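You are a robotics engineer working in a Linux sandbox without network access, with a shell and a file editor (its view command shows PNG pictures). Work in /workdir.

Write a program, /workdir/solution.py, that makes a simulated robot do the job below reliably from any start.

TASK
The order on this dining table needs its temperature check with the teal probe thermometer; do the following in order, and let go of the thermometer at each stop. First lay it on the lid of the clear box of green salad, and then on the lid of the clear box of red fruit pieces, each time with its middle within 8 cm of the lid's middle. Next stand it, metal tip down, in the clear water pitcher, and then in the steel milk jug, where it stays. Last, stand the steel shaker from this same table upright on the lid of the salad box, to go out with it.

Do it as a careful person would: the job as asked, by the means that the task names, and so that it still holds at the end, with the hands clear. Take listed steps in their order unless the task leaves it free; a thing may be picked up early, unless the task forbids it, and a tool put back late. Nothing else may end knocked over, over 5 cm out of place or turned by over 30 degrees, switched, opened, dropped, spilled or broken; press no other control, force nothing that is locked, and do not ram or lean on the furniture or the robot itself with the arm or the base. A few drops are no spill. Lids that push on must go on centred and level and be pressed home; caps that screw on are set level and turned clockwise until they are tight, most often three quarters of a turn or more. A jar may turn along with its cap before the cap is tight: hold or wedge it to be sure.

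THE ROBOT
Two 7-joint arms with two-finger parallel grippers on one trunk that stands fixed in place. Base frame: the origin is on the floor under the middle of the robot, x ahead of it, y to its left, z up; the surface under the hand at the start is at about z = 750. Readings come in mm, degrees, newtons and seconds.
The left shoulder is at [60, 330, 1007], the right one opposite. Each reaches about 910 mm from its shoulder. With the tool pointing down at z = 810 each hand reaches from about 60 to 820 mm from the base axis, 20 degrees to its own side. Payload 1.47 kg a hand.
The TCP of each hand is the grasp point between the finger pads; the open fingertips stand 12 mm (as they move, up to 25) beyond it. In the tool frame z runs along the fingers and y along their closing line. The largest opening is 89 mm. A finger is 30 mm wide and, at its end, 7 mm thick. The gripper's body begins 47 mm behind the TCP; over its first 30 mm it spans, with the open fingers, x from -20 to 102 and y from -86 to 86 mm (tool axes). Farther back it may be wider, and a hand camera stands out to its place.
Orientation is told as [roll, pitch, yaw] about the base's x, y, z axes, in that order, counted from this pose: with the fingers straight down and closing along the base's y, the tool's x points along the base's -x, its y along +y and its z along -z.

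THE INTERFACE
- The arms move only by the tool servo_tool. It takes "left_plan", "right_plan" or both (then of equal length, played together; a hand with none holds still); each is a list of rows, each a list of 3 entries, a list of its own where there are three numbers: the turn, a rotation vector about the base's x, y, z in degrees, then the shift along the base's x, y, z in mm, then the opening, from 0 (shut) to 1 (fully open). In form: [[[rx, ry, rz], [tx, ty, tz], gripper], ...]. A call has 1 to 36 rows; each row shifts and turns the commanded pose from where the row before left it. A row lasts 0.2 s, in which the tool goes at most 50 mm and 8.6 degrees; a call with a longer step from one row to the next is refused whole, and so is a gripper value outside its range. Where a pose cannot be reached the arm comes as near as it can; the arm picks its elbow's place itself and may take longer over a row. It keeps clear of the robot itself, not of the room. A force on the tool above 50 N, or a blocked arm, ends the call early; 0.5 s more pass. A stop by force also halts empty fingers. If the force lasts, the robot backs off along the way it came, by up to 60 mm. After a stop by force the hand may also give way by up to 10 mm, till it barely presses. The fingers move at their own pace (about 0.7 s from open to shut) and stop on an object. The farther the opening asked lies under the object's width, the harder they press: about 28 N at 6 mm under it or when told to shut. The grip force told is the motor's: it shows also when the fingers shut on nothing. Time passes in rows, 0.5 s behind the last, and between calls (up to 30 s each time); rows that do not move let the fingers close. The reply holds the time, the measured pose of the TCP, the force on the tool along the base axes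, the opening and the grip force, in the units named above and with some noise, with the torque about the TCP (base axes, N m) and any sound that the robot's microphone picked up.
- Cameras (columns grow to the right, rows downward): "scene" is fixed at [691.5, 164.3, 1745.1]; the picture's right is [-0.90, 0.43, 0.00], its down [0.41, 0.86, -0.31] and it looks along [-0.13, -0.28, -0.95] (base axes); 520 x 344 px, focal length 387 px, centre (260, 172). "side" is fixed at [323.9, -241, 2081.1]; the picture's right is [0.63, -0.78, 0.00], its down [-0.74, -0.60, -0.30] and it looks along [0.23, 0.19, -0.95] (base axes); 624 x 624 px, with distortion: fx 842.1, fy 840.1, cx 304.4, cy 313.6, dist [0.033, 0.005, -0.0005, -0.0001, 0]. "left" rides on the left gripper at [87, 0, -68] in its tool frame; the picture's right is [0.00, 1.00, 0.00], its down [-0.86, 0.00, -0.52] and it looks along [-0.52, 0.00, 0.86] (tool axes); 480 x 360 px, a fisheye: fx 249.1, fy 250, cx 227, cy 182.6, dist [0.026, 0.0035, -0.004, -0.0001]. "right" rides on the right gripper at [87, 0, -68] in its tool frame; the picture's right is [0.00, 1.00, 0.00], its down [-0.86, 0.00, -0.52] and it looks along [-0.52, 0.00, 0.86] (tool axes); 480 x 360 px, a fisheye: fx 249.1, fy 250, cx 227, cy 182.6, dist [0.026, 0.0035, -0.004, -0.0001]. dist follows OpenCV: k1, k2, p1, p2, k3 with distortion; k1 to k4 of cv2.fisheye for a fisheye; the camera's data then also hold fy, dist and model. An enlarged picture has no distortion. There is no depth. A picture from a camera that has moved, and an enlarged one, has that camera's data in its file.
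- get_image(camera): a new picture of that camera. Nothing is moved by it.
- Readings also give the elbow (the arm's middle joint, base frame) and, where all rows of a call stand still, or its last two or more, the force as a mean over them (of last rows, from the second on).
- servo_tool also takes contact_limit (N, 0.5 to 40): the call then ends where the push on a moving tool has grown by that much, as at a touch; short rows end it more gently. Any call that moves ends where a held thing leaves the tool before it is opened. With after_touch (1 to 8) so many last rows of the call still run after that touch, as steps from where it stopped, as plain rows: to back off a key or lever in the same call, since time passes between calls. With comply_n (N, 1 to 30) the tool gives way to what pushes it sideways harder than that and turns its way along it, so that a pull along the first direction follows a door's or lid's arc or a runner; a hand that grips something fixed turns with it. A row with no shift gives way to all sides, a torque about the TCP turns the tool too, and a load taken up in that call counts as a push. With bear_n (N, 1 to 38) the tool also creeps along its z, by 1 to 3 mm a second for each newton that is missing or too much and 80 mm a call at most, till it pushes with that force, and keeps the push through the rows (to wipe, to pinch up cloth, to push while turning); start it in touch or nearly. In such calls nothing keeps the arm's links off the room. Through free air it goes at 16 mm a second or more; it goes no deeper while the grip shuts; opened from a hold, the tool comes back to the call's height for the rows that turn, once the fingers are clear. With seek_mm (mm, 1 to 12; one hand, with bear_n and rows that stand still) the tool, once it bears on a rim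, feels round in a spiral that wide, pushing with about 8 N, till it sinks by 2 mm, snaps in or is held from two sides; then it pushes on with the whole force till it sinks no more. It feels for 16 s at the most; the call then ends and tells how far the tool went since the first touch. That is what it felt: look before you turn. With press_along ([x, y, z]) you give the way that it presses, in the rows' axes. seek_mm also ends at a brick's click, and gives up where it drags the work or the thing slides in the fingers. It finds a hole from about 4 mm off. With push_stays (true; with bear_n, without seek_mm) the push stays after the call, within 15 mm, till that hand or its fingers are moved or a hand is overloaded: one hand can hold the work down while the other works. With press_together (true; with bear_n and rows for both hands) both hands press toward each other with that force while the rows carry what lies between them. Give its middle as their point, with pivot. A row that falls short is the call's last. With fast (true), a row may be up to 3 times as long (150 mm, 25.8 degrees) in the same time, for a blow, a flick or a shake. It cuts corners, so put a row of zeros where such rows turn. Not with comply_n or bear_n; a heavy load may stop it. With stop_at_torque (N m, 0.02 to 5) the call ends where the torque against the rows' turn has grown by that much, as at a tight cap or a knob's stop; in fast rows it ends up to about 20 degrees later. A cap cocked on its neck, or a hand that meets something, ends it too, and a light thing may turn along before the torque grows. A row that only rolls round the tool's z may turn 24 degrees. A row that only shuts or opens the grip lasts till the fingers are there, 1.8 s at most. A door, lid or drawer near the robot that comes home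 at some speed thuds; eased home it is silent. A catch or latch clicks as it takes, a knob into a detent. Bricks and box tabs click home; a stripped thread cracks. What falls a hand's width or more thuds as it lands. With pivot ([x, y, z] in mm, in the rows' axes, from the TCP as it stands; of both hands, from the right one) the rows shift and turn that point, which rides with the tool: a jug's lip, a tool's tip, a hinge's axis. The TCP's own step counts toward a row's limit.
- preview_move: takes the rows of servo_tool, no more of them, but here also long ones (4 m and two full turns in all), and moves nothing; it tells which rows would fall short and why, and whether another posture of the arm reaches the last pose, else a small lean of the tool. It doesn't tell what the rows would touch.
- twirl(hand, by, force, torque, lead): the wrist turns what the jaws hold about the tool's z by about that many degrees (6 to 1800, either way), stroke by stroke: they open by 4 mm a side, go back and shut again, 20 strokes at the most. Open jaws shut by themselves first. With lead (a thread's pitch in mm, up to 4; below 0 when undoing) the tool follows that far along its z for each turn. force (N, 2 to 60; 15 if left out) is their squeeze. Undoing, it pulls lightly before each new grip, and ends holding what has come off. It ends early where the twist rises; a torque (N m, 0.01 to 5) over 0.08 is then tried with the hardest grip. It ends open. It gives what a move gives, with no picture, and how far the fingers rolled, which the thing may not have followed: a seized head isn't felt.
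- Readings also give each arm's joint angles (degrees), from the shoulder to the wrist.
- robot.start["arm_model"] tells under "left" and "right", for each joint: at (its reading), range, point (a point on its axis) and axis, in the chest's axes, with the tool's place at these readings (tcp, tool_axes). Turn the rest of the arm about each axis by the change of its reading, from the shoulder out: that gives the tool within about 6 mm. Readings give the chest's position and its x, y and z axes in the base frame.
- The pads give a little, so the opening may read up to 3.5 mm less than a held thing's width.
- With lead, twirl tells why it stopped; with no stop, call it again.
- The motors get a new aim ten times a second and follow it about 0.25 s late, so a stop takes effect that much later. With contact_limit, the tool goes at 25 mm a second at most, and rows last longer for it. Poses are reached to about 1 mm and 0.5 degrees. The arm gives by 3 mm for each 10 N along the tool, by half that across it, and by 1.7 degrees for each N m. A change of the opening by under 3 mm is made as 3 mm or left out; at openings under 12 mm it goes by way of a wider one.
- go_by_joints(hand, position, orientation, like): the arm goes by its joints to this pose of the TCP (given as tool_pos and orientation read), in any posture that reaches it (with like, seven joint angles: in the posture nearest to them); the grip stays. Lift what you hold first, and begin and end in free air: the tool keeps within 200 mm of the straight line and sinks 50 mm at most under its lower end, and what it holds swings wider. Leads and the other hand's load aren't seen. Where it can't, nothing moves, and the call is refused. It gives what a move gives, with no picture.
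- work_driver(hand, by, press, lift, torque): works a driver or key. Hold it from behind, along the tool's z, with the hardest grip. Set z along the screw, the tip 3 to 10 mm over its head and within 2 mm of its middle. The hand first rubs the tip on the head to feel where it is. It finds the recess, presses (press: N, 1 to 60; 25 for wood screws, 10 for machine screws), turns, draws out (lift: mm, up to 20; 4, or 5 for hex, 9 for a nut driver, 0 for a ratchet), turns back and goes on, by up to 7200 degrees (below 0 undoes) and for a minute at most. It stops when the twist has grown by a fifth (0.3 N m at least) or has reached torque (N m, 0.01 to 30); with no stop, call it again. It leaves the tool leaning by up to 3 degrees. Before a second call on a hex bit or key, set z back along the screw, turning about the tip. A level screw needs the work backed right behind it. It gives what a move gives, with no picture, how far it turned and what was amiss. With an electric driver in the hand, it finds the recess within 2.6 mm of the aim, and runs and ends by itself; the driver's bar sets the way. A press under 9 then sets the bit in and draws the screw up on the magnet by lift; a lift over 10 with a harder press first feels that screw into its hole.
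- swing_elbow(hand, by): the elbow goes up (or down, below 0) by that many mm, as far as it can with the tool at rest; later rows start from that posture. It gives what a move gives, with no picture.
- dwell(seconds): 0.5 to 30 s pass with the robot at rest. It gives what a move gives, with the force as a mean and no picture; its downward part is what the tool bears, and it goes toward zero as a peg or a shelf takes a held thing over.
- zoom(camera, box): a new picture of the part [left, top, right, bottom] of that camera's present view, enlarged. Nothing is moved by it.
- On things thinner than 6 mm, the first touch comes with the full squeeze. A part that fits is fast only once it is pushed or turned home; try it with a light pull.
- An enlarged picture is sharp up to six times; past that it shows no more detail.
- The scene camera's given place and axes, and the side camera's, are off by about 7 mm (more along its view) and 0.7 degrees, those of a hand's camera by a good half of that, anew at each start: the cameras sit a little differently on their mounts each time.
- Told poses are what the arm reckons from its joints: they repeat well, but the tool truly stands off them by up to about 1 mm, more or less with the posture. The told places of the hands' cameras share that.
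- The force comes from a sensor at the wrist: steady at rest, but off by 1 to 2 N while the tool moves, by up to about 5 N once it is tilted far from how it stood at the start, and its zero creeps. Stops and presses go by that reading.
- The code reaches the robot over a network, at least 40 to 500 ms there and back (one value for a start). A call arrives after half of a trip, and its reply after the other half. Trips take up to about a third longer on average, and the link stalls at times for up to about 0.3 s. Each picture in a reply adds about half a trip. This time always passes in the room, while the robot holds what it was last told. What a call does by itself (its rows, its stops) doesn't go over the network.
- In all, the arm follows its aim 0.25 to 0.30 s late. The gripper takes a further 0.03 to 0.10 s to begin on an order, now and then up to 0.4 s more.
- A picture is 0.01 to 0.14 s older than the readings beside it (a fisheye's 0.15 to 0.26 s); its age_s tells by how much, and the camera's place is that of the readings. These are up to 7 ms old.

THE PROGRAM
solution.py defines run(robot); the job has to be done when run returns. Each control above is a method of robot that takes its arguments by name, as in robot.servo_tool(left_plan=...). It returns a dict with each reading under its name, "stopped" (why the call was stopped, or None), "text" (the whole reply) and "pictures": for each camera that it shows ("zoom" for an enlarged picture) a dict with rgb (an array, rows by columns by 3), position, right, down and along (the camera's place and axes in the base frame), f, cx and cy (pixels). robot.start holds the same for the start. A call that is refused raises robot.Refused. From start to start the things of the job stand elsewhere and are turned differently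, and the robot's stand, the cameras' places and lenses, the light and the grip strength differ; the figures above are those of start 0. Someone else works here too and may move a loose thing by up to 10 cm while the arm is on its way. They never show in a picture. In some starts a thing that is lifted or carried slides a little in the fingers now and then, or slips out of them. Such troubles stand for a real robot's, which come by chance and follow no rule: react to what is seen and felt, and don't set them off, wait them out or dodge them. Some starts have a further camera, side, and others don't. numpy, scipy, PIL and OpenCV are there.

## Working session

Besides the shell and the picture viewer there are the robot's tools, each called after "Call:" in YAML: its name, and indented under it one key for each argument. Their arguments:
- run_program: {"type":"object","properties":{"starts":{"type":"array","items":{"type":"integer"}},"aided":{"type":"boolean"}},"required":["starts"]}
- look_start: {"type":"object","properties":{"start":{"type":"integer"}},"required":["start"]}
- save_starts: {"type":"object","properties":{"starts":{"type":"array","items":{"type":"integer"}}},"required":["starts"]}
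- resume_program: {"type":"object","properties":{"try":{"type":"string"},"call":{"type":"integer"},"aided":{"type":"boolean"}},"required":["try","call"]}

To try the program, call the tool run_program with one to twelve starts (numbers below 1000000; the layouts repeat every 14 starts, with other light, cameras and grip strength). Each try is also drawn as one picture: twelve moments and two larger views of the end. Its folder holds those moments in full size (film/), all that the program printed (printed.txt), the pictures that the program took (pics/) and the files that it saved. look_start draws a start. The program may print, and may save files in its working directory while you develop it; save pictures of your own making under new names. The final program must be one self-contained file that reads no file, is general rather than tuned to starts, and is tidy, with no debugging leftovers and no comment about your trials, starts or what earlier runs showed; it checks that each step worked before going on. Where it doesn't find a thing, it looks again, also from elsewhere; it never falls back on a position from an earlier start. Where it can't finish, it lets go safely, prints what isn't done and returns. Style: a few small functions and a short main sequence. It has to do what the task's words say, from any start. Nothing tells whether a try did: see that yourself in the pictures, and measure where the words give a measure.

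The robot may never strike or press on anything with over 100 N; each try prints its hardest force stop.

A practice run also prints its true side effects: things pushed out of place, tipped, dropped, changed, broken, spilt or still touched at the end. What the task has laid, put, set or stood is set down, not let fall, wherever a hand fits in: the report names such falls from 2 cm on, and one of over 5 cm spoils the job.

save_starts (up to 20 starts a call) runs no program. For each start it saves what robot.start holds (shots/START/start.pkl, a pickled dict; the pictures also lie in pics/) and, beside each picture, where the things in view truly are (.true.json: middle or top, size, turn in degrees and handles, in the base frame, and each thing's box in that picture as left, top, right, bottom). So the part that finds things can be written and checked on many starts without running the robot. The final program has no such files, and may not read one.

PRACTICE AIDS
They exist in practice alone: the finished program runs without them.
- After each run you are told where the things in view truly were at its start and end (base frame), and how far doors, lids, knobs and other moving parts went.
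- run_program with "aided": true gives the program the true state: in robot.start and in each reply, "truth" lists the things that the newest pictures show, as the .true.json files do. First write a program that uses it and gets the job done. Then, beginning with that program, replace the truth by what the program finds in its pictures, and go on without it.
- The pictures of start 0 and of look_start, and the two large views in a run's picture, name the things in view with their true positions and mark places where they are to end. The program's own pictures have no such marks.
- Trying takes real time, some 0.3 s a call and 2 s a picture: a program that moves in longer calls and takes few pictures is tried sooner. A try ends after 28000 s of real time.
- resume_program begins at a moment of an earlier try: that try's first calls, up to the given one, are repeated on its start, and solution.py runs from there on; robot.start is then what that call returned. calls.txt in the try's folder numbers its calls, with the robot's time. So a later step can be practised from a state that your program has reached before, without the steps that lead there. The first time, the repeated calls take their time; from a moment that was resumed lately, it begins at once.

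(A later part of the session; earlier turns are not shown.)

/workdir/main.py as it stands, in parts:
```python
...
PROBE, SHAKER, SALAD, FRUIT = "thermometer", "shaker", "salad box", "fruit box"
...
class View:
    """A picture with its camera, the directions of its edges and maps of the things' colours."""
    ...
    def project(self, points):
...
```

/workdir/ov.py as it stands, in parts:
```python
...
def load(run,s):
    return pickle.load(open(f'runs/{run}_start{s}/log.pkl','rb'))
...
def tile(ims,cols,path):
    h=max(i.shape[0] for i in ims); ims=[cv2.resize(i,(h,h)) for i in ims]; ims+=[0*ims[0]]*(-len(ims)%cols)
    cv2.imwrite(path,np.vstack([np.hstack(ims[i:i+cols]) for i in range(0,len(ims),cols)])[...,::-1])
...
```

Call:
run_program:
  starts: [41,42,43,44,45,46,47,48,49,50,51,52]
  aided: true

```text
start 41: the program ran to its end; ended at 684 s after 388 calls; force stops 0; side effects: shaker tipped; shaker on the floor; shaker was dropped, not set down; picture: runs/012_start41/film.png
truly, at the start (base frame, mm): probe thermometer middle [312.0, -4.0, 760.0], turned -85.0 degrees; salad box middle [603.0, 82.0, 780.0], turned 132.0 degrees; fruit box middle [446.0, 31.0, 780.0], turned -108.0 degrees; water pitcher top [490.0, -300.0, 754.0], turned -100.0 degrees; oregano shaker middle [390.0, 230.0, 815.0], turned 0.0 degrees; water pitcher middle [490.0, -329.0, 830.0], turned 0.0 degrees
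truly, at the end (base frame, mm): probe thermometer middle [749.0, -72.0, 859.0], turned -170.0 degrees; salad box middle [603.0, 82.0, 780.0], turned 132.0 degrees; fruit box middle [445.0, 31.0, 780.0], turned -109.0 degrees; water pitcher top [490.0, -300.0, 754.0], turned -100.0 degrees; oregano shaker middle [344.0, 1297.0, 34.0], turned 14.0 degrees; water pitcher middle [490.0, -329.0, 830.0], turned 0.0 degrees
Stopped: I can't get hold of the shaker where it is. Not done: transfer shaker at salad box, confirm thermometer at milk jug, confirm shaker at salad box

start 42: the program ran to its end; ended at 950 s after 581 calls; force stops 0; side effects: none; picture: runs/012_start42/film.png
truly, at the start (base frame, mm): probe thermometer middle [474.0, -134.0, 760.0], turned 77.0 degrees; salad box middle [868.0, 10.0, 780.0], turned 90.0 degrees; fruit box middle [598.0, 7.0, 780.0], turned -86.0 degrees; water pitcher top [590.0, -300.0, 754.0], turned -100.0 degrees; oregano shaker middle [490.0, 230.0, 815.0], turned 0.0 degrees; water pitcher middle [590.0, -329.0, 830.0], turned 0.0 degrees
truly, at the end (base frame, mm): probe thermometer middle [582.0, -293.0, 859.0], turned 138.0 degrees; salad box middle [872.0, 6.0, 780.0], turned 90.0 degrees; fruit box middle [596.0, 7.0, 780.0], turned -86.0 degrees; water pitcher top [590.0, -300.0, 754.0], turned -100.0 degrees; oregano shaker middle [491.0, 231.0, 815.0], turned 0.0 degrees; water pitcher middle [590.0, -329.0, 830.0], turned 0.0 degrees
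Stopped: the thermometer doesn't stay at the milk jug. Not done: transfer thermometer at milk jug, transfer shaker at salad box, confirm thermometer at milk jug, confirm shaker at salad box

start 43: the program ran to its end; ended at 1071 s after 579 calls; force stops 0; side effects: shaker tipped; shaker on the floor; shaker was dropped, not set down; picture: runs/012_start43/film.png
truly, at the start (base frame, mm): probe thermometer middle [428.0, -186.0, 760.0], turned -176.0 degrees; salad box middle [810.0, 47.0, 780.0], turned -125.0 degrees; fruit box middle [384.0, 50.0, 780.0], turned 0.0 degrees; water pitcher top [540.0, -300.0, 754.0], turned -100.0 degrees; oregano shaker middle [440.0, 230.0, 815.0], turned 0.0 degrees; water pitcher middle [540.0, -329.0, 830.0], turned 0.0 degrees; milk jug middle [652.0, 49.0, 825.0], turned 4.0 degrees
truly, at the end (base frame, mm): probe thermometer middle [642.0, 74.0, 859.0], turned -141.0 degrees; salad box middle [810.0, 47.0, 780.0], turned -125.0 degrees; fruit box middle [384.0, 50.0, 780.0], turned 0.0 degrees; oregano shaker middle [508.0, 1425.0, 34.0], turned -164.0 degrees; water pitcher middle [540.0, -328.0, 830.0], turned 0.0 degrees
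Stopped: the shaker doesn't stay at the salad box. Not done: transfer shaker at salad box, confirm thermometer at milk jug, confirm shaker at salad box

start 44: the program ran to its end; ended at 773 s after 388 calls; force stops 0; side effects: none; picture: runs/012_start44/film.png
truly, at the start (base frame, mm): probe thermometer middle [408.0, -43.0, 760.0], turned -6.0 degrees; salad box middle [572.0, 67.0, 780.0], turned 68.0 degrees; fruit box middle [380.0, 123.0, 780.0], turned -56.0 degrees; water pitcher top [540.0, -200.0, 754.0], turned -100.0 degrees; oregano shaker middle [440.0, 330.0, 815.0], turned 0.0 degrees; water pitcher middle [540.0, -229.0, 830.0], turned 0.0 degrees
truly, at the end (base frame, mm): probe thermometer middle [539.0, 61.0, 826.0], turned 18.0 degrees; salad box middle [573.0, 69.0, 780.0], turned 68.0 degrees; fruit box middle [380.0, 123.0, 780.0], turned -56.0 degrees; water pitcher top [540.0, -200.0, 754.0], turned -100.0 degrees; oregano shaker middle [440.0, 330.0, 815.0], turned 0.0 degrees; water pitcher middle [540.0, -229.0, 830.0], turned 0.0 degrees
Stopped: the thermometer doesn't stay at the fruit box. Not done: transfer thermometer at fruit box, transfer thermometer at water pitcher, transfer thermometer at milk jug, transfer shaker at salad box, confirm thermometer at milk jug, confirm shaker at salad box

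start 45: the program ran to its end; ended at 1011 s after 558 calls; force stops 0; side effects: shaker tipped; shaker on the floor; shaker was dropped, not set down; picture: runs/012_start45/film.png
truly, at the start (base frame, mm): probe thermometer middle [315.0, -222.0, 760.0], turned 95.0 degrees; salad box middle [748.0, 107.0, 780.0], turned 48.0 degrees; fruit box middle [417.0, 84.0, 780.0], turned 115.0 degrees; water pitcher top [490.0, -250.0, 754.0], turned -100.0 degrees; oregano shaker middle [390.0, 280.0, 815.0], turned 0.0 degrees; water pitcher middle [490.0, -279.0, 830.0], turned 0.0 degrees; milk jug middle [657.0, -163.0, 825.0], turned -1.0 degrees
truly, at the end (base frame, mm): probe thermometer middle [652.0, -128.0, 859.0], turned 139.0 degrees; salad box middle [758.0, 99.0, 780.0], turned 43.0 degrees; fruit box middle [417.0, 84.0, 780.0], turned 115.0 degrees; water pitcher top [490.0, -250.0, 754.0], turned -100.0 degrees; oregano shaker middle [315.0, 838.0, 34.0], turned -124.0 degrees; water pitcher middle [490.0, -279.0, 830.0], turned 0.0 degrees
Stopped: the shaker doesn't stay at the salad box. Not done: transfer shaker at salad box, confirm thermometer at milk jug, confirm shaker at salad box

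start 46: the program ran to its end; ended at 993 s after 560 calls; force stops 0; side effects: shaker tipped; shaker was dropped, not set down; picture: runs/012_start46/film.png
truly, at the start (base frame, mm): probe thermometer middle [378.0, -152.0, 760.0], turned -111.0 degrees; salad box middle [676.0, 75.0, 780.0], turned -155.0 degrees; fruit box middle [534.0, 20.0, 780.0], turned 88.0 degrees; water pitcher top [540.0, -300.0, 754.0], turned -100.0 degrees; oregano shaker middle [440.0, 230.0, 815.0], turned 0.0 degrees; water pitcher middle [540.0, -329.0, 830.0], turned 0.0 degrees; milk jug middle [750.0, -171.0, 825.0], turned 65.0 degrees
truly, at the end (base frame, mm): probe thermometer middle [716.0, -157.0, 859.0], turned -179.0 degrees; salad box middle [678.0, 77.0, 780.0], turned -154.0 degrees; fruit box middle [533.0, 20.0, 780.0], turned 88.0 degrees; water pitcher top [540.0, -300.0, 754.0], turned -100.0 degrees; oregano shaker middle [653.0, -106.0, 784.0], turned 143.0 degrees; water pitcher middle [540.0, -329.0, 830.0], turned 0.0 degrees
Stopped: the shaker doesn't stay at the salad box. Not done: transfer shaker at salad box, confirm thermometer at milk jug, confirm shaker at salad box

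start 47: the program ran to its end; ended at 603 s after 342 calls; force stops 0; side effects: shaker tipped; picture: runs/012_start47/film.png
truly, at the start (base frame, mm): probe thermometer middle [464.0, -211.0, 760.0], turned 0.0 degrees; salad box middle [512.0, -32.0, 780.0], turned -122.0 degrees; fruit box middle [358.0, 105.0, 780.0], turned 178.0 degrees; water pitcher top [540.0, -300.0, 754.0], turned -100.0 degrees; oregano shaker middle [440.0, 230.0, 815.0], turned 0.0 degrees; water pitcher middle [540.0, -329.0, 830.0], turned 0.0 degrees
truly, at the end (base frame, mm): probe thermometer middle [819.0, -120.0, 859.0], turned -176.0 degrees; salad box middle [515.0, -35.0, 780.0], turned -120.0 degrees; fruit box middle [355.0, 105.0, 780.0], turned 176.0 degrees; water pitcher top [540.0, -300.0, 754.0], turned -100.0 degrees; oregano shaker middle [448.0, 25.0, 784.0], turned -28.0 degrees; water pitcher middle [540.0, -329.0, 830.0], turned 0.0 degrees
Stopped: I can't find the shaker. Not done: transfer shaker at salad box, confirm thermometer at milk jug, confirm shaker at salad box

start 48: the program ran to its end; ended at 602 s after 387 calls; force stops 0; side effects: shaker on the floor; shaker was dropped, not set down; picture: runs/012_start48/film.png
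truly, at the start (base frame, mm): probe thermometer middle [410.0, -175.0, 760.0], turned 92.0 degrees; salad box middle [687.0, 56.0, 780.0], turned 117.0 degrees; fruit box middle [375.0, 42.0, 780.0], turned -139.0 degrees; water pitcher top [540.0, -300.0, 754.0], turned -100.0 degrees; oregano shaker middle [440.0, 230.0, 815.0], turned 0.0 degrees; water pitcher middle [540.0, -329.0, 830.0], turned 0.0 degrees
truly, at the end (base frame, mm): probe thermometer middle [725.0, -185.0, 859.0], turned 171.0 degrees; salad box middle [687.0, 56.0, 780.0], turned 117.0 degrees; fruit box middle [375.0, 42.0, 780.0], turned -139.0 degrees; water pitcher top [540.0, -300.0, 754.0], turned -100.0 degrees; oregano shaker middle [538.0, 1237.0, 65.0], turned 90.0 degrees; water pitcher middle [540.0, -328.0, 830.0], turned 0.0 degrees
Stopped: I can't get hold of the shaker where it is. Not done: transfer shaker at salad box, confirm thermometer at milk jug, confirm shaker at salad box

start 49: the program ran to its end; ended at 698 s after 478 calls; force stops 0; side effects: none; picture: runs/012_start49/film.png
truly, at the start (base frame, mm): probe thermometer middle [460.0, -42.0, 760.0], turned -85.0 degrees; salad box middle [661.0, 113.0, 780.0], turned 103.0 degrees; fruit box middle [350.0, 112.0, 780.0], turned -102.0 degrees; water pitcher top [490.0, -250.0, 754.0], turned -100.0 degrees; oregano shaker middle [390.0, 280.0, 815.0], turned 0.0 degrees; water pitcher middle [490.0, -279.0, 830.0], turned 0.0 degrees; milk jug middle [598.0, -83.0, 825.0], turned 11.0 degrees
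truly, at the end (base frame, mm): probe thermometer middle [484.0, -241.0, 859.0], turned 152.0 degrees; salad box middle [664.0, 118.0, 780.0], turned 103.0 degrees; fruit box middle [350.0, 112.0, 780.0], turned -102.0 degrees; oregano shaker middle [390.0, 280.0, 815.0], turned 0.0 degrees; water pitcher middle [490.0, -279.0, 830.0], turned 0.0 degrees
Stopped: the thermometer doesn't stay at the water pitcher. Not done: transfer thermometer at water pitcher, transfer thermometer at milk jug, transfer shaker at salad box, confirm thermometer at milk jug, confirm shaker at salad box

start 50: the program ran to its end; ended at 569 s after 364 calls; force stops 0; side effects: shaker tipped; shaker was dropped, not set down; oregano shaker was let fall 30 cm into its place; picture: runs/012_start50/film.png
truly, at the start (base frame, mm): probe thermometer middle [492.0, -8.0, 760.0], turned 5.0 degrees; salad box middle [587.0, 184.0, 780.0], turned 138.0 degrees; fruit box middle [402.0, 164.0, 780.0], turned 118.0 degrees; water pitcher top [490.0, -200.0, 754.0], turned -100.0 degrees; oregano shaker middle [390.0, 330.0, 815.0], turned 0.0 degrees; water pitcher middle [490.0, -229.0, 830.0], turned 0.0 degrees; milk jug middle [731.0, -11.0, 825.0], turned 120.0 degrees
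truly, at the end (base frame, mm): probe thermometer middle [699.0, -20.0, 859.0], turned 161.0 degrees; salad box middle [587.0, 184.0, 780.0], turned 138.0 degrees; fruit box middle [402.0, 164.0, 780.0], turned 118.0 degrees; oregano shaker middle [452.0, 497.0, 489.0], turned -19.0 degrees; water pitcher middle [490.0, -229.0, 830.0], turned 0.0 degrees
Stopped: I can't get hold of the shaker where it is. Not done: transfer shaker at salad box, confirm thermometer at milk jug, confirm shaker at salad box

start 51: the program ran to its end; ended at 459 s after 272 calls; force stops 0; side effects: shaker tipped; shaker was dropped, not set down; oregano shaker was let fall 12 cm into its place; picture: runs/012_start51/film.png
truly, at the start (base frame, mm): probe thermometer middle [410.0, -54.0, 760.0], turned 15.0 degrees; salad box middle [631.0, 166.0, 780.0], turned 131.0 degrees; fruit box middle [365.0, 172.0, 780.0], turned 62.0 degrees; water pitcher top [540.0, -200.0, 754.0], turned -100.0 degrees; oregano shaker middle [440.0, 330.0, 815.0], turned 0.0 degrees; water pitcher middle [540.0, -229.0, 830.0], turned 0.0 degrees; milk jug middle [693.0, -65.0, 825.0], turned -11.0 degrees
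truly, at the end (base frame, mm): probe thermometer middle [690.0, -33.0, 859.0], turned 147.0 degrees; salad box middle [631.0, 166.0, 780.0], turned 131.0 degrees; fruit box middle [365.0, 172.0, 780.0], turned 62.0 degrees; oregano shaker middle [559.0, 301.0, 784.0], turned -20.0 degrees; water pitcher middle [540.0, -229.0, 830.0], turned 0.0 degrees
Stopped: I can't get hold of the shaker where it is. Not done: transfer shaker at salad box, confirm thermometer at milk jug, confirm shaker at salad box

start 52: the program ran to its end; ended at 381 s after 254 calls; force stops 0; side effects: none; picture: runs/012_start52/film.png
truly, at the start (base frame, mm): probe thermometer middle [404.0, -125.0, 760.0], turned 103.0 degrees; salad box middle [563.0, 66.0, 780.0], turned -89.0 degrees; fruit box middle [374.0, 91.0, 780.0], turned 66.0 degrees; water pitcher top [540.0, -300.0, 754.0], turned -100.0 degrees; oregano shaker middle [440.0, 230.0, 815.0], turned 0.0 degrees; water pitcher middle [540.0, -329.0, 830.0], turned 0.0 degrees
truly, at the end (base frame, mm): probe thermometer middle [735.0, -148.0, 859.0], turned 180.0 degrees; salad box middle [565.0, 68.0, 780.0], turned -89.0 degrees; fruit box middle [374.0, 91.0, 780.0], turned 66.0 degrees; oregano shaker middle [565.0, 67.0, 875.0], turned -27.0 degrees; water pitcher middle [540.0, -329.0, 830.0], turned 0.0 degrees
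```

```bash
cd /workdir; for s in 41 43 45 46 47 48 50 51 52; do echo == $s; grep -B4 -A3 "DROP shaker" runs/012_start$s/notes.txt | grep -v still | cut -c1-170; done
```

```text
== 41
shaker -> salad box: ('right', [407.6, 159.4, 860.9, 60.0, 20.0], [-0.0, 0.0, 2.0, 0.0, -20.0]) t=403 (17.0s)
    find shaker [84, 85, 86] [408.2, 159.4, 859.0, 0.0, 0.0] ev [1.09, 1.79, 1.05] err [0.2, 0.4, 0.0, 0.0, 0.0] (0.9s)
  pick True width 63.1 (38.9s)
    DROP shaker [606.1, 77.9, 979.0, 39.8, 19.8]
  carry None width 0.0 (22.9s)
    find shaker [88, 89, 90] None (0.3s)
    find salad box [91, 93, 95, 92, 94, 96] [605.9, 79.3, 810.0, 42.0, 0.0] ev [0.53, 0.09, 0.24, 0.44, 0.15, 0.28] err [2.9, -2.7, 0.0, 0.0, 0.0] (2.0s)
== 43
shaker -> salad box: ('left', [440.5, 232.7, 860.5, 60.0, 40.0], [0.0, -0.0, 2.0, 0.0, -40.0]) t=410 (38.7s)
    find shaker [75, 76, 77] [439.4, 232.8, 859.0, 0.0, 0.0] ev [1.38, 0.02, 0.98] err [-0.6, 2.8, 0.0, 0.0, 0.0] (0.3s)
  pick True width 63.3 (44.6s)
    DROP shaker [583.9, 162.0, 1035.3, 24.4, 40.0]
  carry None width 0.0 (26.4s)
    find shaker [79, 80, 81] None (0.3s)
    find salad box [82, 84, 86, 83, 85, 87] [811.7, 52.0, 810.0, 55.7, 0.0] ev [0.0, 0.45, 0.07, 0.13, 0.64, 0.17] err [1.7, 5.0, 0.0, 0.7, 0.0] (1.1s)
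== 45
shaker -> salad box: ('left', [391.6, 280.1, 860.9, 90.0, 20.0], [-0.0, -0.0, 2.0, 0.0, -20.0]) t=384 (26.2s)
    find shaker [68, 69, 70] [388.9, 280.0, 859.0, 0.0, 0.0] ev [1.75, 0.03, 0.56] err [-1.1, 0.0, 0.0, 0.0, 0.0] (0.3s)
  pick True width 63.6 (44.0s)
    DROP shaker [647.9, 155.5, 967.4, 10.8, 20.2]
  carry None width 0.0 (29.5s)
    find shaker [72, 73, 74] None (0.7s)
    find salad box [75, 77, 79, 76, 78, 80] [759.4, 100.4, 810.0, 40.9, 0.0] ev [0.46, 0.66, 0.4, 0.22, 0.43, 0.07] err [1.4, 1.4, 0.0, -2.1, 0.0] (1.7s)
== 46
shaker -> salad box: ('left', [440.6, 232.7, 861.0, -15.0, 10.0], [-0.0, -0.0, 2.0, 0.0, -10.0]) t=416 (30.3s)
    find shaker [86, 87, 88] [441.0, 231.5, 859.0, 0.0, 0.0] ev [1.44, 0.08, 0.87] err [1.0, 1.5, 0.0, 0.0, 0.0] (0.3s)
  pick True width 63.7 (38.1s)
    DROP shaker [639.6, 102.9, 976.2, -19.3, 10.0]
  carry None width 0.0 (31.5s)
    find shaker [90, 91, 92] None (0.4s)
    find salad box [93, 95, 97, 94, 96, 98] [680.6, 79.3, 810.0, 26.1, 0.0] ev [0.52, 0.31, 0.17, 0.22, 0.17, 0.15] err [2.6, 2.3, 0.0, 0.1, 0.0] (2.1s)
== 47
shaker -> salad box: ('right', [440.8, 229.5, 861.0, 60.0, 10.0], [-0.0, -0.0, 2.0, 0.0, -10.0]) t=473 (22.3s)
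    find shaker [103, 104, 105] [440.4, 229.1, 859.0, 0.0, 0.0] ev [1.18, 1.43, 0.08] err [0.4, -0.9, 0.0, 0.0, 0.0] (0.4s)
  pick True width 63.3 (43.7s)
    DROP shaker [491.1, 48.6, 972.1, 39.0, 9.9]
  carry None width 0.0 (25.5s)
    find shaker [107, 108, 109] None (0.3s)
    find salad box [110, 112, 114, 111, 113, 115] [516.6, -33.9, 810.0, 60.4, 0.0] ev [0.21, 0.07, 0.24, 0.64, 0.09, 0.22] err [1.6, 1.1, 0.0, 0.4, 0.0] (1.1s)
== 48
shaker -> salad box: ('right', [440.5, 228.7, 860.7, 60.0, 30.0], [0.0, -0.0, 2.0, 0.0, -30.0]) t=197 (19.3s)
    find shaker [47, 48, 49] [440.2, 229.2, 859.0, 0.0, 0.0] ev [1.11, 1.71, 1.42] err [0.2, -0.8, 0.0, 0.0, 0.0] (0.2s)
  pick True width 63.1 (42.7s)
    DROP shaker [612.9, 108.6, 964.8, 39.2, 30.1]
  carry None width 0.0 (22.4s)
    find shaker [51, 52, 53] None (0.3s)
    find salad box [54, 56, 58, 55, 57, 59] [689.9, 56.0, 810.0, 26.3, 0.0] ev [0.67, 0.26, 0.33, 0.58, 0.4, 0.25] err [2.9, 0.0, 0.0, -0.7, 0.0] (1.0s)
== 50
shaker -> salad box: ('right', [392.9, 330.2, 860.7, 60.0, 30.0], [0.0, 0.0, 2.0, 0.0, -30.0]) t=228 (37.0s)
    find shaker [53, 54, 55] [389.2, 331.3, 859.0, 0.0, 0.0] ev [0.65, 1.41, 0.98] err [-0.8, 1.3, 0.0, 0.0, 0.0] (0.2s)
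  pick True width 63.2 (34.2s)
    DROP shaker [406.5, 317.3, 913.2, 58.1, 29.9]
  carry None width 0.0 (14.4s)
    find shaker [57, 58, 59] None (0.3s)
    refused {'hand': 'left', 'position': [400.0, 200.0, 1160.0], 'orientation': [0.0, 24.999999999999996, -179.99999999999997], 'like': [20.924501744921166, 0, 0, 100, 0,
== 51
shaker -> salad box: ('right', [439.6, 330.8, 860.7, 60.0, 30.0], [0.0, 0.0, 2.0, 0.0, -30.0]) t=318 (29.3s)
    find shaker [67, 68, 69] [441.3, 330.1, 859.0, 0.0, 0.0] ev [1.46, 1.75, 0.45] err [1.3, 0.1, 0.0, 0.0, 0.0] (0.3s)
  pick True width 63.3 (43.6s)
    DROP shaker [544.4, 238.9, 952.5, 49.3, 30.2]
  carry None width 0.0 (21.3s)
    find shaker [71, 72, 73] None (0.3s)
    refused {'hand': 'left', 'position': [400.0, 200.0, 1160.0], 'orientation': [0.0, 24.999999999999996, -179.99999999999997], 'like': [20.924501744921166, 0, 0, 100, 0,
== 52
shaker -> salad box: ('right', [443.3, 230.5, 861.0, 60.0, 10.0], [-0.0, -0.0, 2.0, 0.0, -10.0]) t=315 (19.7s)
    find shaker [68, 69, 70] [440.1, 228.5, 859.0, 0.0, 0.0] ev [0.99, 1.25, 0.0] err [0.1, -1.5, 0.0, 0.0, 0.0] (0.3s)
  pick True width 63.3 (35.7s)
    DROP shaker [565.4, 66.4, 966.4, 39.9, 10.1]
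  carry None width 0.0 (27.8s)
    find shaker [72, 73, 74] [572.2, 76.2, 919.0, 0.0, 0.0] ev [0.48, 1.7, 0.35] err [0.2, 0.2, 0.0, 0.0, 0.0] (0.3s)
shaker -> salad box: ('left', [571.9, 76.3, 921.0, -30.0, 10.0], [-0.0, 0.0, 2.0, 0.0, -10.0]) t=353 (27.1s)
```

```bash
cd /workdir && grep -v "^    find \(salad\|fruit\|water\|milk\|shaker\)" runs/012_start44/notes.txt | cut -c1-190 | sed -n 1,75p
```

```text
    find thermometer [0, 2, 4, 1, 3, 5] [472.2, -49.0, 760.0, 174.8, 90.0] ev [1.27, 0.17, 0.65, 0.98, 1.06, 0.88] err [2.0, 0.5, 0.0, 0.8, 0.0] (3.8s)
thermometer -> salad box: ('right', [459.9, -47.9, 780.4, -5.2, 15.0], [6.6, 0.0, 22.9, 0.0, -105.0]) t=43 (24.2s)
    find thermometer [7, 8, 9] [471.8, -49.2, 760.0, 174.9, 90.0] ev [0.68, 1.32, 1.02] err [1.6, 0.3, 0.0, 0.8, 0.0] (1.3s)
    still True [10] (0.0s)
  pick True width 31.9 (53.2s)
    DROP thermometer [534.6, 27.9, 888.6, 23.4, 15.1]
  carry None width 0.0 (22.3s)
    find thermometer [11, 12, 13] [500.3, -57.6, 802.3, 160.2, 100.7] ev [0.96, 0.04, 0.04] err [-9.1, 39.2, 36.3, -17.3, 10.7] BAD (2.1s)
thermometer -> salad box: ('left', [489.7, -53.8, 823.8, -19.8, 10.0], [7.4, -0.0, 23.0, 0.0, -110.7]) t=100 (45.2s)
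    find thermometer [14, 15, 16] [510.8, -94.3, 760.0, 173.8, 90.0] ev [0.41, 0.31, 0.65] err [1.3, 2.5, -6.0, -3.6, 0.0] (1.4s)
  pick False width 54.0 (27.4s)
    find thermometer [17, 18, 19] [510.6, -94.2, 760.0, 173.8, 90.0] ev [0.41, 0.32, 0.64] err [1.2, 2.6, -6.0, -3.6, 0.0] (1.6s)
thermometer -> salad box: ('right', [456.4, -88.4, 781.5, -6.2, 35.0], [32.3, -0.0, 48.9, 0.0, -125.0]) t=127 (42.9s)
    find thermometer [20, 21, 22] [510.8, -98.4, 760.0, 174.8, 90.0] ev [0.28, 0.37, 1.23] err [1.4, -1.6, -6.0, -2.6, 0.0] (1.5s)
    still False [23] (0.0s)
  pick False width 54.0 (62.9s)
    find thermometer [24, 25, 26] [511.1, -95.3, 764.8, 178.6, 80.5] ev [0.45, 0.61, 1.24] err [1.6, 1.5, -1.2, 1.1, -9.5] BAD (1.4s)
thermometer -> salad box: ('left', [457.2, -94.0, 778.4, -1.4, 35.0], [36.3, 0.0, 42.0, 0.0, -115.5]) t=168 (40.3s)
    find thermometer [27, 28, 29] [510.8, -95.9, 760.0, 178.0, 90.0] ev [0.66, 0.19, 1.32] err [1.4, 0.9, -6.0, 0.6, 0.0] (1.4s)
    still True [30] (0.1s)
  pick True width 20.1 (58.2s)
    move left short by [14.6, 29.9, -11.7, -7.8, -0.2] stopped in row 9 (left hand): the held thing left the tool; the commanded pose is now the measured one 0.0 t 192.0
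  carry None width 0.0 (11.9s)
    find thermometer [31, 32, 33] [531.8, -10.3, 760.0, 168.9, 90.0] ev [1.44, 0.41, 0.58] err [22.3, 86.5, -6.0, -8.5, 0.0] BAD (1.4s)
thermometer -> salad box: ('left', [477.1, 0.4, 781.3, -11.1, 40.0], [29.0, 0.0, 52.1, 0.0, -130.0]) t=213 (26.5s)
    find thermometer [34, 35, 36] [530.3, -8.8, 760.0, 169.4, 90.0] ev [1.47, 0.52, 1.05] err [20.9, 88.0, -6.0, -8.1, 0.0] BAD (1.3s)
    still True [37] (0.0s)
  pick True width 31.9 (64.6s)
    DROP thermometer [475.8, 1.9, 851.0, -11.1, 40.2]
  carry None width 0.0 (23.8s)
    find thermometer [38, 39, 40] [522.9, -23.2, 760.0, 189.7, 90.0] ev [1.49, 0.68, 1.34] err [13.5, 73.6, -6.0, 12.3, 0.0] BAD (1.4s)
thermometer -> salad box: ('right', [473.3, -31.7, 780.4, 9.7, 15.0], [43.3, -0.0, 32.7, 0.0, -105.0]) t=266 (39.4s)
    find thermometer [41, 42, 43] [522.5, -22.9, 760.0, 190.1, 90.0] ev [0.19, 1.39, 1.3] err [13.1, 73.8, -6.0, 12.6, 0.0] BAD (1.4s)
    still True [44] (0.0s)
  pick True width 31.9 (59.3s)
    DROP thermometer [550.6, 47.6, 898.3, 39.7, 15.0]
  carry None width 0.0 (27.6s)
    find thermometer [45, 46, 47] [577.2, 79.4, 820.0, 273.3, 90.0] ev [0.84, 1.39, 1.22] err [-0.1, 1.9, 0.0, 0.8, 0.0] (1.4s)
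thermometer -> salad box: ('right', [577.9, 67.1, 840.4, 93.3, 15.0], [6.6, 0.0, 22.9, 0.0, -105.0]) t=315 (25.2s)
    find thermometer [48, 49, 50] [576.5, 78.9, 820.0, 273.3, 90.0] ev [0.79, 1.49, 0.89] err [-0.8, 1.5, 0.0, 0.8, 0.0] (1.4s)
    still True [51] (0.0s)
  pick True width 31.9 (45.2s)
  carry [588.8, 79.9, 820.0, 400.0, -90.0] width 31.9 (11.9s)
    true slide [-1.0, 0.4, -0.6, 0.2, 0.5]
  lower True off [0.6, 0.4, 0.4, 0.0, -0.1] (19.4s)
    find thermometer [55, 56, 57] [588.8, 81.0, 820.0, 219.9, 90.0] ev [0.69, 1.47, 0.85] err [0.5, 1.2, 0.0, -0.9, 0.0] (1.5s)
  placed True (0.0s)
thermometer -> fruit box: ('left', [595.4, 86.5, 839.5, 39.9, 10.0], [-11.8, 0.0, 17.8, 0.0, -100.0]) t=367 (41.4s)
    find thermometer [58, 59, 60] [588.3, 81.5, 820.0, 219.8, 90.0] ev [1.55, 0.68, 0.55] err [-0.0, 1.7, 0.0, -1.0, 0.0] (1.5s)
    still True [61] (0.0s)
    move left short by [-0.6, 0.8, -0.3, -0.0, -0.4] stopped in row 3 (left hand): the held thing left the tool; the commanded pose is now the measured one 0.0 t 385.0
  pick False width 54.0 (69.5s)
    find thermometer [62, 63, 64] [598.6, 93.0, 820.0, 200.0, 90.0] ev [0.19, 0.99, 0.1] err [-0.0, 13.3, -6.0, 2.6, 0.0] BAD (1.5s)
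thermometer -> fruit box: ('left', [587.9, 89.0, 839.5, 20.0, 10.0], [7.9, -0.0, 21.2, 0.0, -100.0]) t=404 (33.8s)
    find thermometer [65, 66, 67] [595.2, 90.9, 820.0, 201.6, 90.0] ev [0.27, 0.88, 0.02] err [-3.4, 11.3, -6.0, 4.3, 0.0] BAD (2.1s)
    still False [68] (0.0s)
  pick False width 54.0 (51.7s)
    find thermometer [69, 70, 71] [598.8, 93.0, 820.0, 200.2, 90.0] ev [0.18, 0.99, 0.05] err [0.1, 13.3, -6.0, 2.9, 0.0] BAD (1.6s)
thermometer -> fruit box: ('left', [606.0, 95.6, 840.4, 20.2, 15.0], [-12.7, -0.0, 17.7, 0.0, -105.0]) t=424 (11.6s)
    find thermometer [72, 73, 74] [596.4, 90.7, 820.0, 198.5, 90.0] ev [0.29, 0.88, 0.07] err [-2.3, 11.1, -6.0, 1.1, 0.0] BAD (3.7s)
    still False [75] (0.0s)
  pick False width 54.0 (45.6s)
    find thermometer [76, 77, 78] [596.1, 90.7, 820.0, 198.4, 90.0] ev [0.29, 0.87, 0.07] err [-2.6, 11.1, -6.0, 1.1, 0.0] BAD (1.6s)
thermometer -> fruit box: ('left', [571.7, 82.6, 838.5, 18.4, 5.0], [24.0, 0.0, 20.7, 0.0, -95.0]) t=447 (9.8s)
    find thermometer [79, 80, 81] [596.9, 91.7, 820.0, 201.8, 90.0] ev [0.22, 0.95, 0.04] err [-1.8, 12.1, -6.0, 4.4, 0.0] BAD (2.5s)
    still False [82] (0.0s)
  pick False width 54.0 (46.3s)
    find thermometer [83, 84, 85] [596.7, 91.5, 820.0, 201.8, 90.0] ev [0.22, 0.96, 0.05] err [-1.9, 11.9, -6.0, 4.4, 0.0] BAD (1.6s)
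thermometer -> fruit box: ('left', [616.9, 99.6, 841.0, 21.8, 20.0], [-27.6, 0.0, 12.3, 0.0, -110.0]) t=471 (11.3s)
    find thermometer [86, 87, 88] [596.0, 90.7, 820.0, 198.8, 90.0] ev [0.3, 0.86, 0.06] err [-2.7, 11.1, -6.0, 1.4, 0.0] BAD (2.6s)
    still False [89] (0.1s)
  pick False width 54.0 (51.2s)
    find thermometer [90, 91, 92] [595.6, 91.1, 820.0, 201.7, 90.0] ev [0.3, 0.93, 0.03] err [-3.0, 11.4, -6.0, 4.4, 0.0] BAD (1.5s)
thermometer -> fruit box: ('left', [583.3, 86.1, 841.0, 21.7, 20.0], [5.3, 0.0, 24.3, 0.0, -110.0]) t=508 (29.3s)
    find thermometer [93, 94, 95] [596.4, 90.6, 820.0, 201.7, 90.0] ev [0.3, 0.92, 0.09] err [-2.2, 10.9, -6.0, 4.4, 0.0] BAD (1.4s)
```

```bash
cd /workdir && grep -v "^    find \(salad\|fruit\|water\|milk\|shaker\)" runs/012_start49/notes.txt | grep -v "still True" | cut -c1-180 | awk '/water pitcher:/{p=1} p' | head -48; echo ======; grep -v "^    find \(salad\|fruit\|water\|milk\|shaker\)" runs/012_start42/notes.txt | grep -v "still True" | cut -c1-180 | awk '/milk jug:/{p=1} p' | head -40
```

```text
thermometer -> water pitcher: ('right', [378.6, 50.7, 840.1, 110.5, 50.0], [15.6, 0.0, 49.9, 0.0, 40.0]) t=368 (31.3s)
    find thermometer [93, 94, 95] [364.5, 96.5, 820.0, 110.2, 90.0] ev [1.12, 0.94, 1.31] err [4.1, 2.3, 0.0, 0.2, 0.0] (1.5s)
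  pick True width 31.9 (44.4s)
    DROP thermometer [409.8, -102.0, 1102.2, 15.5, 9.6]
  carry None width 0.0 (30.3s)
    find thermometer [97, 98, 99] [382.1, -70.1, 760.0, -10.2, 90.0] ev [1.01, 0.53, 1.07] err [1.7, -0.1, -6.0, -0.0, 0.0] (1.5s)
thermometer -> water pitcher: ('right', [334.7, -61.5, 780.1, -10.2, 50.0], [15.6, -0.0, 49.9, 0.0, 40.0]) t=407 (17.5s)
    find thermometer [100, 101, 102] [381.9, -71.2, 760.0, -10.0, 90.0] ev [1.04, 0.69, 0.97] err [1.5, -1.2, -6.0, 0.2, 0.0] (2.6s)
  pick True width 19.9 (41.8s)
  carry [454.2, -224.9, 917.3, 330.0, 25.6] width 19.9 (17.8s)
    true slide [2.3, -0.1, -6.1, 0.6, -0.4]
  lower True off [0.5, 0.5, -4.6, 0.2, -0.2] (39.5s)
    find thermometer [107, 108, 109] [444.9, -319.7, 757.9, 47.0, 118.5] ev [0.0, 0.0, 1.21] err [-13.0, -92.7, -156.1, 75.1, 90.2] BAD (1.2s)
  placed False (0.0s)
thermometer -> water pitcher: None t=448 (0.5s)
thermometer -> table: ('right', [416.8, -349.7, 761.1, 47.0, 40.0], [29.4, 0.0, 28.8, 0.0, 78.5]) t=457 (24.7s)
    find thermometer [110, 111, 112] None (2.9s)
  pick False width 54.0 (27.5s)
    find thermometer [113, 114, 115] None (1.5s)
    find thermometer [116, 118, 120, 117, 119, 121] [460.9, -229.5, 910.5, 316.4, 30.2] ev [0.27, 0.24, 0.27, 0.34, 0.24, 0.67] err [3.1, -2.5, -3.5, -15.4, 1.9] BAD (3.0s)
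thermometer -> water pitcher: ('left', [444.1, -213.4, 954.6, -43.6, 20.2], [6.6, 0.0, 49.4, 0.0, 10.0]) t=502 (13.8s)
    find thermometer [123, 124, 125] [463.4, -223.3, 904.5, 317.6, 33.8] ev [0.18, 0.79, 0.41] err [5.5, 3.7, -9.5, -14.2, 5.5] BAD (1.1s)
    still False [126] (0.1s)
  pick False width 54.0 (39.5s)
    find thermometer [127, 128, 129] [463.4, -223.6, 903.4, 313.4, 34.5] ev [0.18, 0.79, 0.32] err [5.5, 3.4, -10.7, -18.4, 6.2] BAD (1.1s)
thermometer -> water pitcher: ('left', [445.2, -204.3, 945.6, -46.6, 24.5], [6.6, 0.0, 49.4, 0.0, 10.0]) t=516 (3.6s)
    find thermometer [130, 131, 132] [464.1, -224.3, 902.5, 312.9, 35.0] ev [0.19, 0.77, 0.36] err [6.3, 2.7, -11.5, -18.9, 6.7] BAD (1.1s)
    still False [133] (0.0s)
  pick False width 54.0 (36.5s)
    find thermometer [134, 135, 136] [464.0, -223.9, 902.4, 312.3, 35.0] ev [0.2, 0.78, 0.35] err [6.1, 3.1, -11.6, -19.5, 6.7] BAD (1.3s)
thermometer -> water pitcher: ('left', [444.6, -202.7, 943.4, -47.7, 35.0], [-0.0, 0.0, 50.0, 0.0, 0.0]) t=530 (3.5s)
    find thermometer [137, 138, 139] [461.4, -229.0, 909.0, 317.4, 31.2] ev [0.31, 0.72, 0.36] err [3.5, -2.0, -5.0, -14.4, 2.9] BAD (1.1s)
    still False [140] (0.1s)
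  pick False width 54.0 (33.6s)
    find thermometer [141, 142, 143] [461.4, -228.8, 908.9, 317.0, 31.2] ev [0.26, 0.73, 0.36] err [3.5, -1.8, -5.1, -14.9, 2.9] BAD (1.1s)
thermometer -> water pitcher: ('right', [443.8, -212.4, 952.6, -43.0, 21.2], [6.6, -0.0, 49.4, 0.0, 10.0]) t=557 (24.6s)
    find thermometer [144, 145, 146] [468.8, -238.7, 767.4, 152.5, 137.3] ev [0.0, 1.22, 0.0] err [10.9, -11.7, -146.6, -179.3, 109.0] BAD (1.1s)
  pick False width 54.0 (8.3s)
    find thermometer [147, 148, 149] [461.4, -230.2, 915.1, 311.0, 27.2] ev [0.38, 0.22, 0.35] err [3.6, -3.2, 1.0, -20.8, -1.1] BAD (1.3s)
thermometer -> water pitcher: ('left', [445.3, -211.6, 958.4, -49.0, 37.2], [-6.6, -0.0, 49.4, 0.0, -10.0]) t=574 (27.7s)
    find thermometer [150, 151, 152] [461.6, -229.6, 909.1, 317.1, 31.1] ev [0.28, 0.72, 0.35] err [3.7, -2.6, -5.0, -14.7, 2.8] BAD (1.0s)
    still False [153] (0.0s)
  pick False width 54.0 (35.1s)
    find thermometer [154, 155, 156] [455.6, -228.0, 907.5, 333.5, 32.1] ev [0.59, 0.28, 0.49] err [-2.3, -1.0, -6.5, 1.7, 3.8] (1.2s)
thermometer -> water pitcher: ('left', [433.5, -217.0, 950.8, -26.5, 22.1], [6.6, -0.0, 49.4, 0.0, 10.0]) t=594 (14.9s)
    find thermometer [157, 158, 159] [463.5, -224.0, 903.6, 313.9, 34.3] ev [0.21, 0.81, 0.36] err [5.6, 3.0, -10.4, -17.9, 6.0] BAD (1.3s)
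  pick False width 54.0 (6.9s)
    find thermometer [160, 161, 162] [463.4, -223.7, 904.4, 316.9, 33.9] ev [0.2, 0.79, 0.39] err [5.5, 3.3, -9.6, -14.9, 5.6] BAD (1.2s)
======
thermometer -> milk jug: ('right', [542.3, -257.8, 956.7, -43.4, 28.7], [-0.0, 0.0, 50.0, 0.0, 0.0]) t=651 (15.8s)
    find thermometer [154, 155, 156] [559.0, -275.2, 913.0, 307.3, 28.6] ev [0.41, 0.23, 0.73] err [-1.4, -1.9, -1.3, -10.3, 0.8] BAD (1.2s)
    still False [157] (0.0s)
  pick False width 54.0 (35.0s)
    find thermometer [158, 159, 160] [560.1, -276.3, 914.1, 306.3, 27.9] ev [0.45, 0.17, 0.73] err [-0.3, -3.0, -0.2, -11.3, 0.0] BAD (1.1s)
thermometer -> milk jug: ('right', [546.3, -257.5, 958.3, -53.7, 27.9], [-0.0, 0.0, 50.0, 0.0, 0.0]) t=666 (2.8s)
    find thermometer [161, 162, 163] [558.4, -280.2, 916.1, 317.2, 26.5] ev [0.43, 0.37, 0.34] err [-2.0, -6.8, 1.8, -0.4, -1.3] (1.3s)
  pick False width 54.0 (9.4s)
    find thermometer [164, 165, 166] [560.2, -275.9, 914.4, 307.3, 27.6] ev [0.46, 0.17, 0.44] err [-0.3, -2.6, 0.2, -10.3, -0.2] BAD (1.5s)
thermometer -> milk jug: ('right', [545.1, -256.0, 957.6, -52.7, 37.6], [-6.6, -0.0, 49.4, 0.0, -10.0]) t=670 (3.7s)
    find thermometer [167, 168, 169] [553.9, -268.7, 918.4, 302.8, 24.8] ev [0.4, 0.47, 0.59] err [-6.5, 4.6, 4.1, -14.8, -3.0] BAD (1.0s)
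    still False [170] (0.0s)
  pick False width 54.0 (35.3s)
    find thermometer [171, 172, 173] [559.5, -276.5, 912.2, 305.7, 29.2] ev [0.4, 0.18, 0.73] err [-1.0, -3.2, -2.1, -11.9, 1.4] BAD (3.0s)
thermometer -> milk jug: ('right', [543.4, -254.0, 953.2, -54.3, 49.2], [-13.0, 0.0, 47.7, 0.0, -20.0]) t=690 (4.3s)
    find thermometer [174, 175, 176] [559.5, -275.7, 910.7, 306.4, 30.1] ev [0.34, 0.41, 0.75] err [-1.0, -2.4, -3.5, -11.2, 2.3] BAD (1.3s)
    still False [177] (0.0s)
  pick False width 54.0 (37.8s)
    find thermometer [178, 179, 180] [559.2, -276.7, 910.3, 302.6, 30.4] ev [0.35, 0.55, 0.73] err [-1.2, -3.4, -4.0, -15.0, 2.5] BAD (1.1s)
thermometer -> milk jug: ('right', [547.7, -258.7, 954.9, 122.6, -10.4], [-13.0, 0.0, 47.7, 0.0, -20.0]) t=720 (21.8s)
    find thermometer [181, 182, 183] [601.6, -350.5, 829.9, 310.5, 64.2] ev [0.0, 0.95, 0.0] err [41.2, -77.2, -84.4, -7.1, 36.4] BAD (1.2s)
  pick False width 54.0 (9.2s)
    find thermometer [184, 185, 186] [604.0, -353.8, 825.3, 310.1, 64.9] ev [0.0, 0.94, 0.0] err [43.5, -80.4, -89.0, -7.5, 37.0] BAD (1.3s)
thermometer -> milk jug: None t=722 (0.5s)
thermometer -> water pitcher: None t=722 (0.5s)
thermometer -> table: ('right', [696.8, -464.1, 775.9, -49.9, 5.0], [-139.3, -0.0, -61.8, 0.0, 59.9]) t=736 (24.6s)
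    find thermometer [187, 188, 189] [559.3, -274.9, 914.3, 309.8, 27.7] ev [0.48, 0.0, 0.72] err [-1.1, -1.6, 0.0, -7.8, -0.1] (0.9s)
  pick False width 54.0 (21.1s)
    find thermometer [190, 191, 192] [559.5, -274.6, 914.3, 310.8, 27.7] ev [0.49, 0.0, 0.7] err [-0.9, -1.2, 0.0, -6.8, -0.1] (1.0s)
thermometer -> milk jug: ('right', [544.3, -257.0, 958.6, 130.8, -27.7], [-0.0, 0.0, 50.0, 0.0, 0.0]) t=757 (23.5s)
    find thermometer [193, 194, 195] [558.4, -276.7, 910.9, 307.2, 30.0] ev [0.35, 0.19, 0.74] err [-2.0, -3.3, -3.3, -10.4, 2.1] BAD (1.1s)
    still False [196] (0.1s)
  pick False width 54.0 (35.2s)
    find thermometer [197, 198, 199] [560.0, -274.8, 914.8, 310.7, 27.4] ev [0.47, 0.18, 0.62] err [-0.4, -1.5, 0.5, -6.9, -0.4] (1.2s)
thermometer -> milk jug: ('right', [548.9, -261.9, 960.5, 130.7, 2.6], [-19.0, -0.0, 44.9, 0.0, -30.0]) t=779 (13.4s)
    find thermometer [200, 201, 202] [556.0, -275.4, 909.7, 312.4, 30.8] ev [0.19, 0.51, 0.49] err [-4.4, -2.1, -4.6, -5.2, 2.9] (1.1s)
    still False [203] (0.0s)
  pick False width 54.0 (38.7s)
    find thermometer [204, 205, 206] [556.5, -270.9, 917.7, 307.4, 25.3] ev [0.48, 0.32, 0.38] err [-3.9, 2.4, 3.4, -10.2, -2.5] BAD (1.1s)
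thermometer -> milk jug: ('left', [541.5, -251.3, 960.5, -52.6, 45.3], [-13.0, -0.0, 47.7, 0.0, -20.0]) t=807 (23.6s)
```

```bash
cd /workdir && cat > tab.py <<'E'
import sys,glob,pickle,numpy as np,collections
from ov import *
for d in sorted(glob.glob('runs/012_start*')):
    D=pickle.load(open(d+'/log.pkl','rb')); last=None; out=[]
    for c in D['calls']:
        if c['f']!='find' or c['name']!=PROBE: continue
        if not any(t['name']=='probe thermometer' and 'centre' in t for j in c['ids'] for t in D['log'][j]['truth'] or []): continue
        T=D['log'][c['ids'][-1]]['true'][PROBE]
        k=(round(T[2]),round(T[4]))
        if (last is None or np.abs(T-last).max()>3) and not (k[1]==90 and k[0] in (760,820)): out.append('%d:%s'%(c['ids'][0],k))
        last=T
    print(d[5:],*out)
E
python3 tab.py; for s in 43 46 51; do echo == $s;  awk '/DROP shaker/{p=1} p' runs/012_start$s/notes.txt | grep -v "find \(salad\|fruit\|water\|milk\|therm\)" | cut -c1-190 | head -12; done
python3 - <<'E'
import sys; sys.path.insert(0,'/workdir')
import os; os.chdir('/workdir')
from ov import *
ims=[]
for s in (46,47,51):
    D=load('012',s); n=0
    for e in D['log']:
        t=[t for t in e['truth'] or [] if t['name']=='oregano shaker' and 'centre' in t]
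        if t and t[0]['centre'][2]<800 and t[0]['centre'][2]>700 and n<8:
            if n==0: print(t[0])
            v=View(e['pic'],D['shifts'][e['cam']]); c=np.array(t[0]['centre'],float); p=v.project(c)
            if not(20<p[0]<460 and 20<p[1]<340): continue
            h=int(120*250/np.linalg.norm(c-v.eye)*(1.5 if e['cam']=='scene' else 1)); sc=100/h
            M=np.float32([[sc,0,-(p[0]-h)*sc],[0,sc,-(p[1]-h)*sc]]); ims.append(cv2.warpAffine(e['pic']['rgb'],M,(200,200),flags=cv2.INTER_CUBIC)); n+=1
tile(ims,6,'v/ov.png')
E
```

```text
012_start41 48:(911, 29) 65:(912, 30) 75:(915, 27)
012_start42 39:(766, 90) 53:(766, 90) 67:(766, 90) 90:(826, 90) 134:(826, 90) 151:(914, 28)
012_start43 62:(911, 29) 72:(914, 28)
012_start44 11:(766, 90) 62:(826, 90)
012_start45 55:(911, 30) 65:(914, 28)
012_start46 73:(911, 30) 83:(915, 27)
012_start47 11:(826, 90) 46:(826, 90) 90:(911, 30) 100:(914, 28)
012_start48 34:(912, 30) 44:(914, 28)
012_start49 97:(766, 90) 107:(914, 28)
012_start50 40:(911, 29) 50:(915, 27)
012_start51 54:(911, 29) 64:(914, 28)
012_start52 55:(911, 30) 65:(914, 28)
== 43
    DROP shaker [583.9, 162.0, 1035.3, 24.4, 40.0]
  carry None width 0.0 (26.4s)
    find shaker [79, 80, 81] None (0.3s)
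    find shaker [82, 84, 86, 83, 85, 87] [629.2, 113.6, 919.0, 0.0, 0.0] ev [0.16, 0.04, 0.9, 0.04, 0.01, 0.0] err [121.2, -1311.4, 841.0, 0.0, -93.0] BAD (1.0s)
shaker -> salad box: ('left', [628.6, 114.7, 920.5, -60.0, 40.0], [0.0, -0.0, 2.0, 0.0, -40.0]) t=481 (20.6s)
    find shaker [89, 90, 91] None (0.5s)
  pick False width 88.8 (10.7s)
    find shaker [92, 93, 94] None (0.8s)
    find shaker [95, 97, 99, 96, 98, 100] [628.8, 112.0, 919.0, 0.0, 0.0] ev [0.21, 0.07, 0.78, 0.04, 0.0, 0.01] err [120.8, -1313.0, 841.0, 0.0, -93.0] BAD (0.9s)
shaker -> salad box: ('left', [628.3, 112.9, 920.7, -60.0, 30.0], [0.0, -0.0, 2.0, 0.0, -30.0]) t=525 (19.1s)
    find shaker [102, 103, 104] None (0.5s)
  pick False width 88.8 (11.3s)
== 46
    DROP shaker [639.6, 102.9, 976.2, -19.3, 10.0]
  carry None width 0.0 (31.5s)
    find shaker [90, 91, 92] None (0.4s)
    find shaker [93, 95, 97, 94, 96, 98] [702.1, -121.2, 919.0, 0.0, 0.0] ev [1.01, 0.21, 0.21, 0.01, 0.09, 0.0] err [49.1, -15.2, 91.0, 0.0, -93.0] BAD (1.8s)
shaker -> salad box: ('right', [701.6, -121.7, 920.9, 45.0, 20.0], [-0.0, 0.0, 2.0, 0.0, -20.0]) t=488 (16.8s)
    find shaker [100, 101, 102] None (0.4s)
  pick False width 88.8 (12.4s)
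    find shaker [103, 104, 105] None (0.3s)
    find shaker [106, 108, 110, 107, 109, 111] [702.0, -120.7, 919.0, 0.0, 0.0] ev [1.01, 0.18, 0.21, 0.01, 0.08, 0.0] err [49.0, -14.7, 91.0, 0.0, -93.0] BAD (0.9s)
shaker -> salad box: ('left', [702.0, -119.1, 920.3, -90.0, 50.0], [0.0, -0.0, 2.0, 0.0, -50.0]) t=534 (23.2s)
    find shaker [113, 114, 115] None (0.3s)
  pick False width 88.8 (15.3s)
== 51
    DROP shaker [544.4, 238.9, 952.5, 49.3, 30.2]
  carry None width 0.0 (21.3s)
    find shaker [71, 72, 73] None (0.3s)
    refused {'hand': 'left', 'position': [400.0, 200.0, 1160.0], 'orientation': [0.0, 24.999999999999996, -179.99999999999997], 'like': [20.924501744921166, 0, 0, 100, 0, 60, -20.92450174492
    no reach left [400.0, 200.0, 1160.0, 0.0, 25.0]
    find shaker [74, 76, 78, 75, 77, 79] [746.0, -80.5, 859.0, 0.0, 0.0] ev [0.53, 0.05, 0.48, 0.02, 0.0, 0.0] err [187.0, -381.5, 31.0, 0.0, -93.0] BAD (0.9s)
shaker -> salad box: None t=365 (0.3s)
shaker -> table: None t=365 (0.3s)
    find shaker [81, 83, 85, 82, 84, 86] [674.3, -22.4, 919.0, 0.0, 0.0] ev [0.55, 0.16, 0.15, 0.04, 0.1, 0.02] err [115.3, -323.4, 91.0, 0.0, -93.0] BAD (2.2s)
shaker -> salad box: ('right', [674.3, -23.4, 920.7, 90.0, 30.0], [0.0, -0.0, 2.0, 0.0, -30.0]) t=410 (12.2s)
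    find shaker [88, 89, 90] [684.2, -45.7, 859.0, 0.0, 0.0] ev [0.0, 0.36, 0.71] err [125.2, -346.7, 31.0, 0.0, -93.0] BAD (0.3s)
  pick False width 88.8 (8.5s)
{'name': 'oregano shaker', 'centre': [653.0, -106.0, 784.0], 'size': [74.0, 74.0, 130.0], 'yaw': 143.0, 'tilt': 93, 'foot_top_z': [734.0, 834.0]}
{'name': 'oregano shaker', 'centre': [448.0, 25.0, 784.0], 'size': [74.0, 74.0, 130.0], 'yaw': -28.0, 'tilt': 93, 'foot_top_z': [731.0, 837.0]}
{'name': 'oregano shaker', 'centre': [559.0, 301.0, 784.0], 'size': [74.0, 74.0, 130.0], 'yaw': -20.0, 'tilt': 93, 'foot_top_z': [734.0, 834.0]}
```

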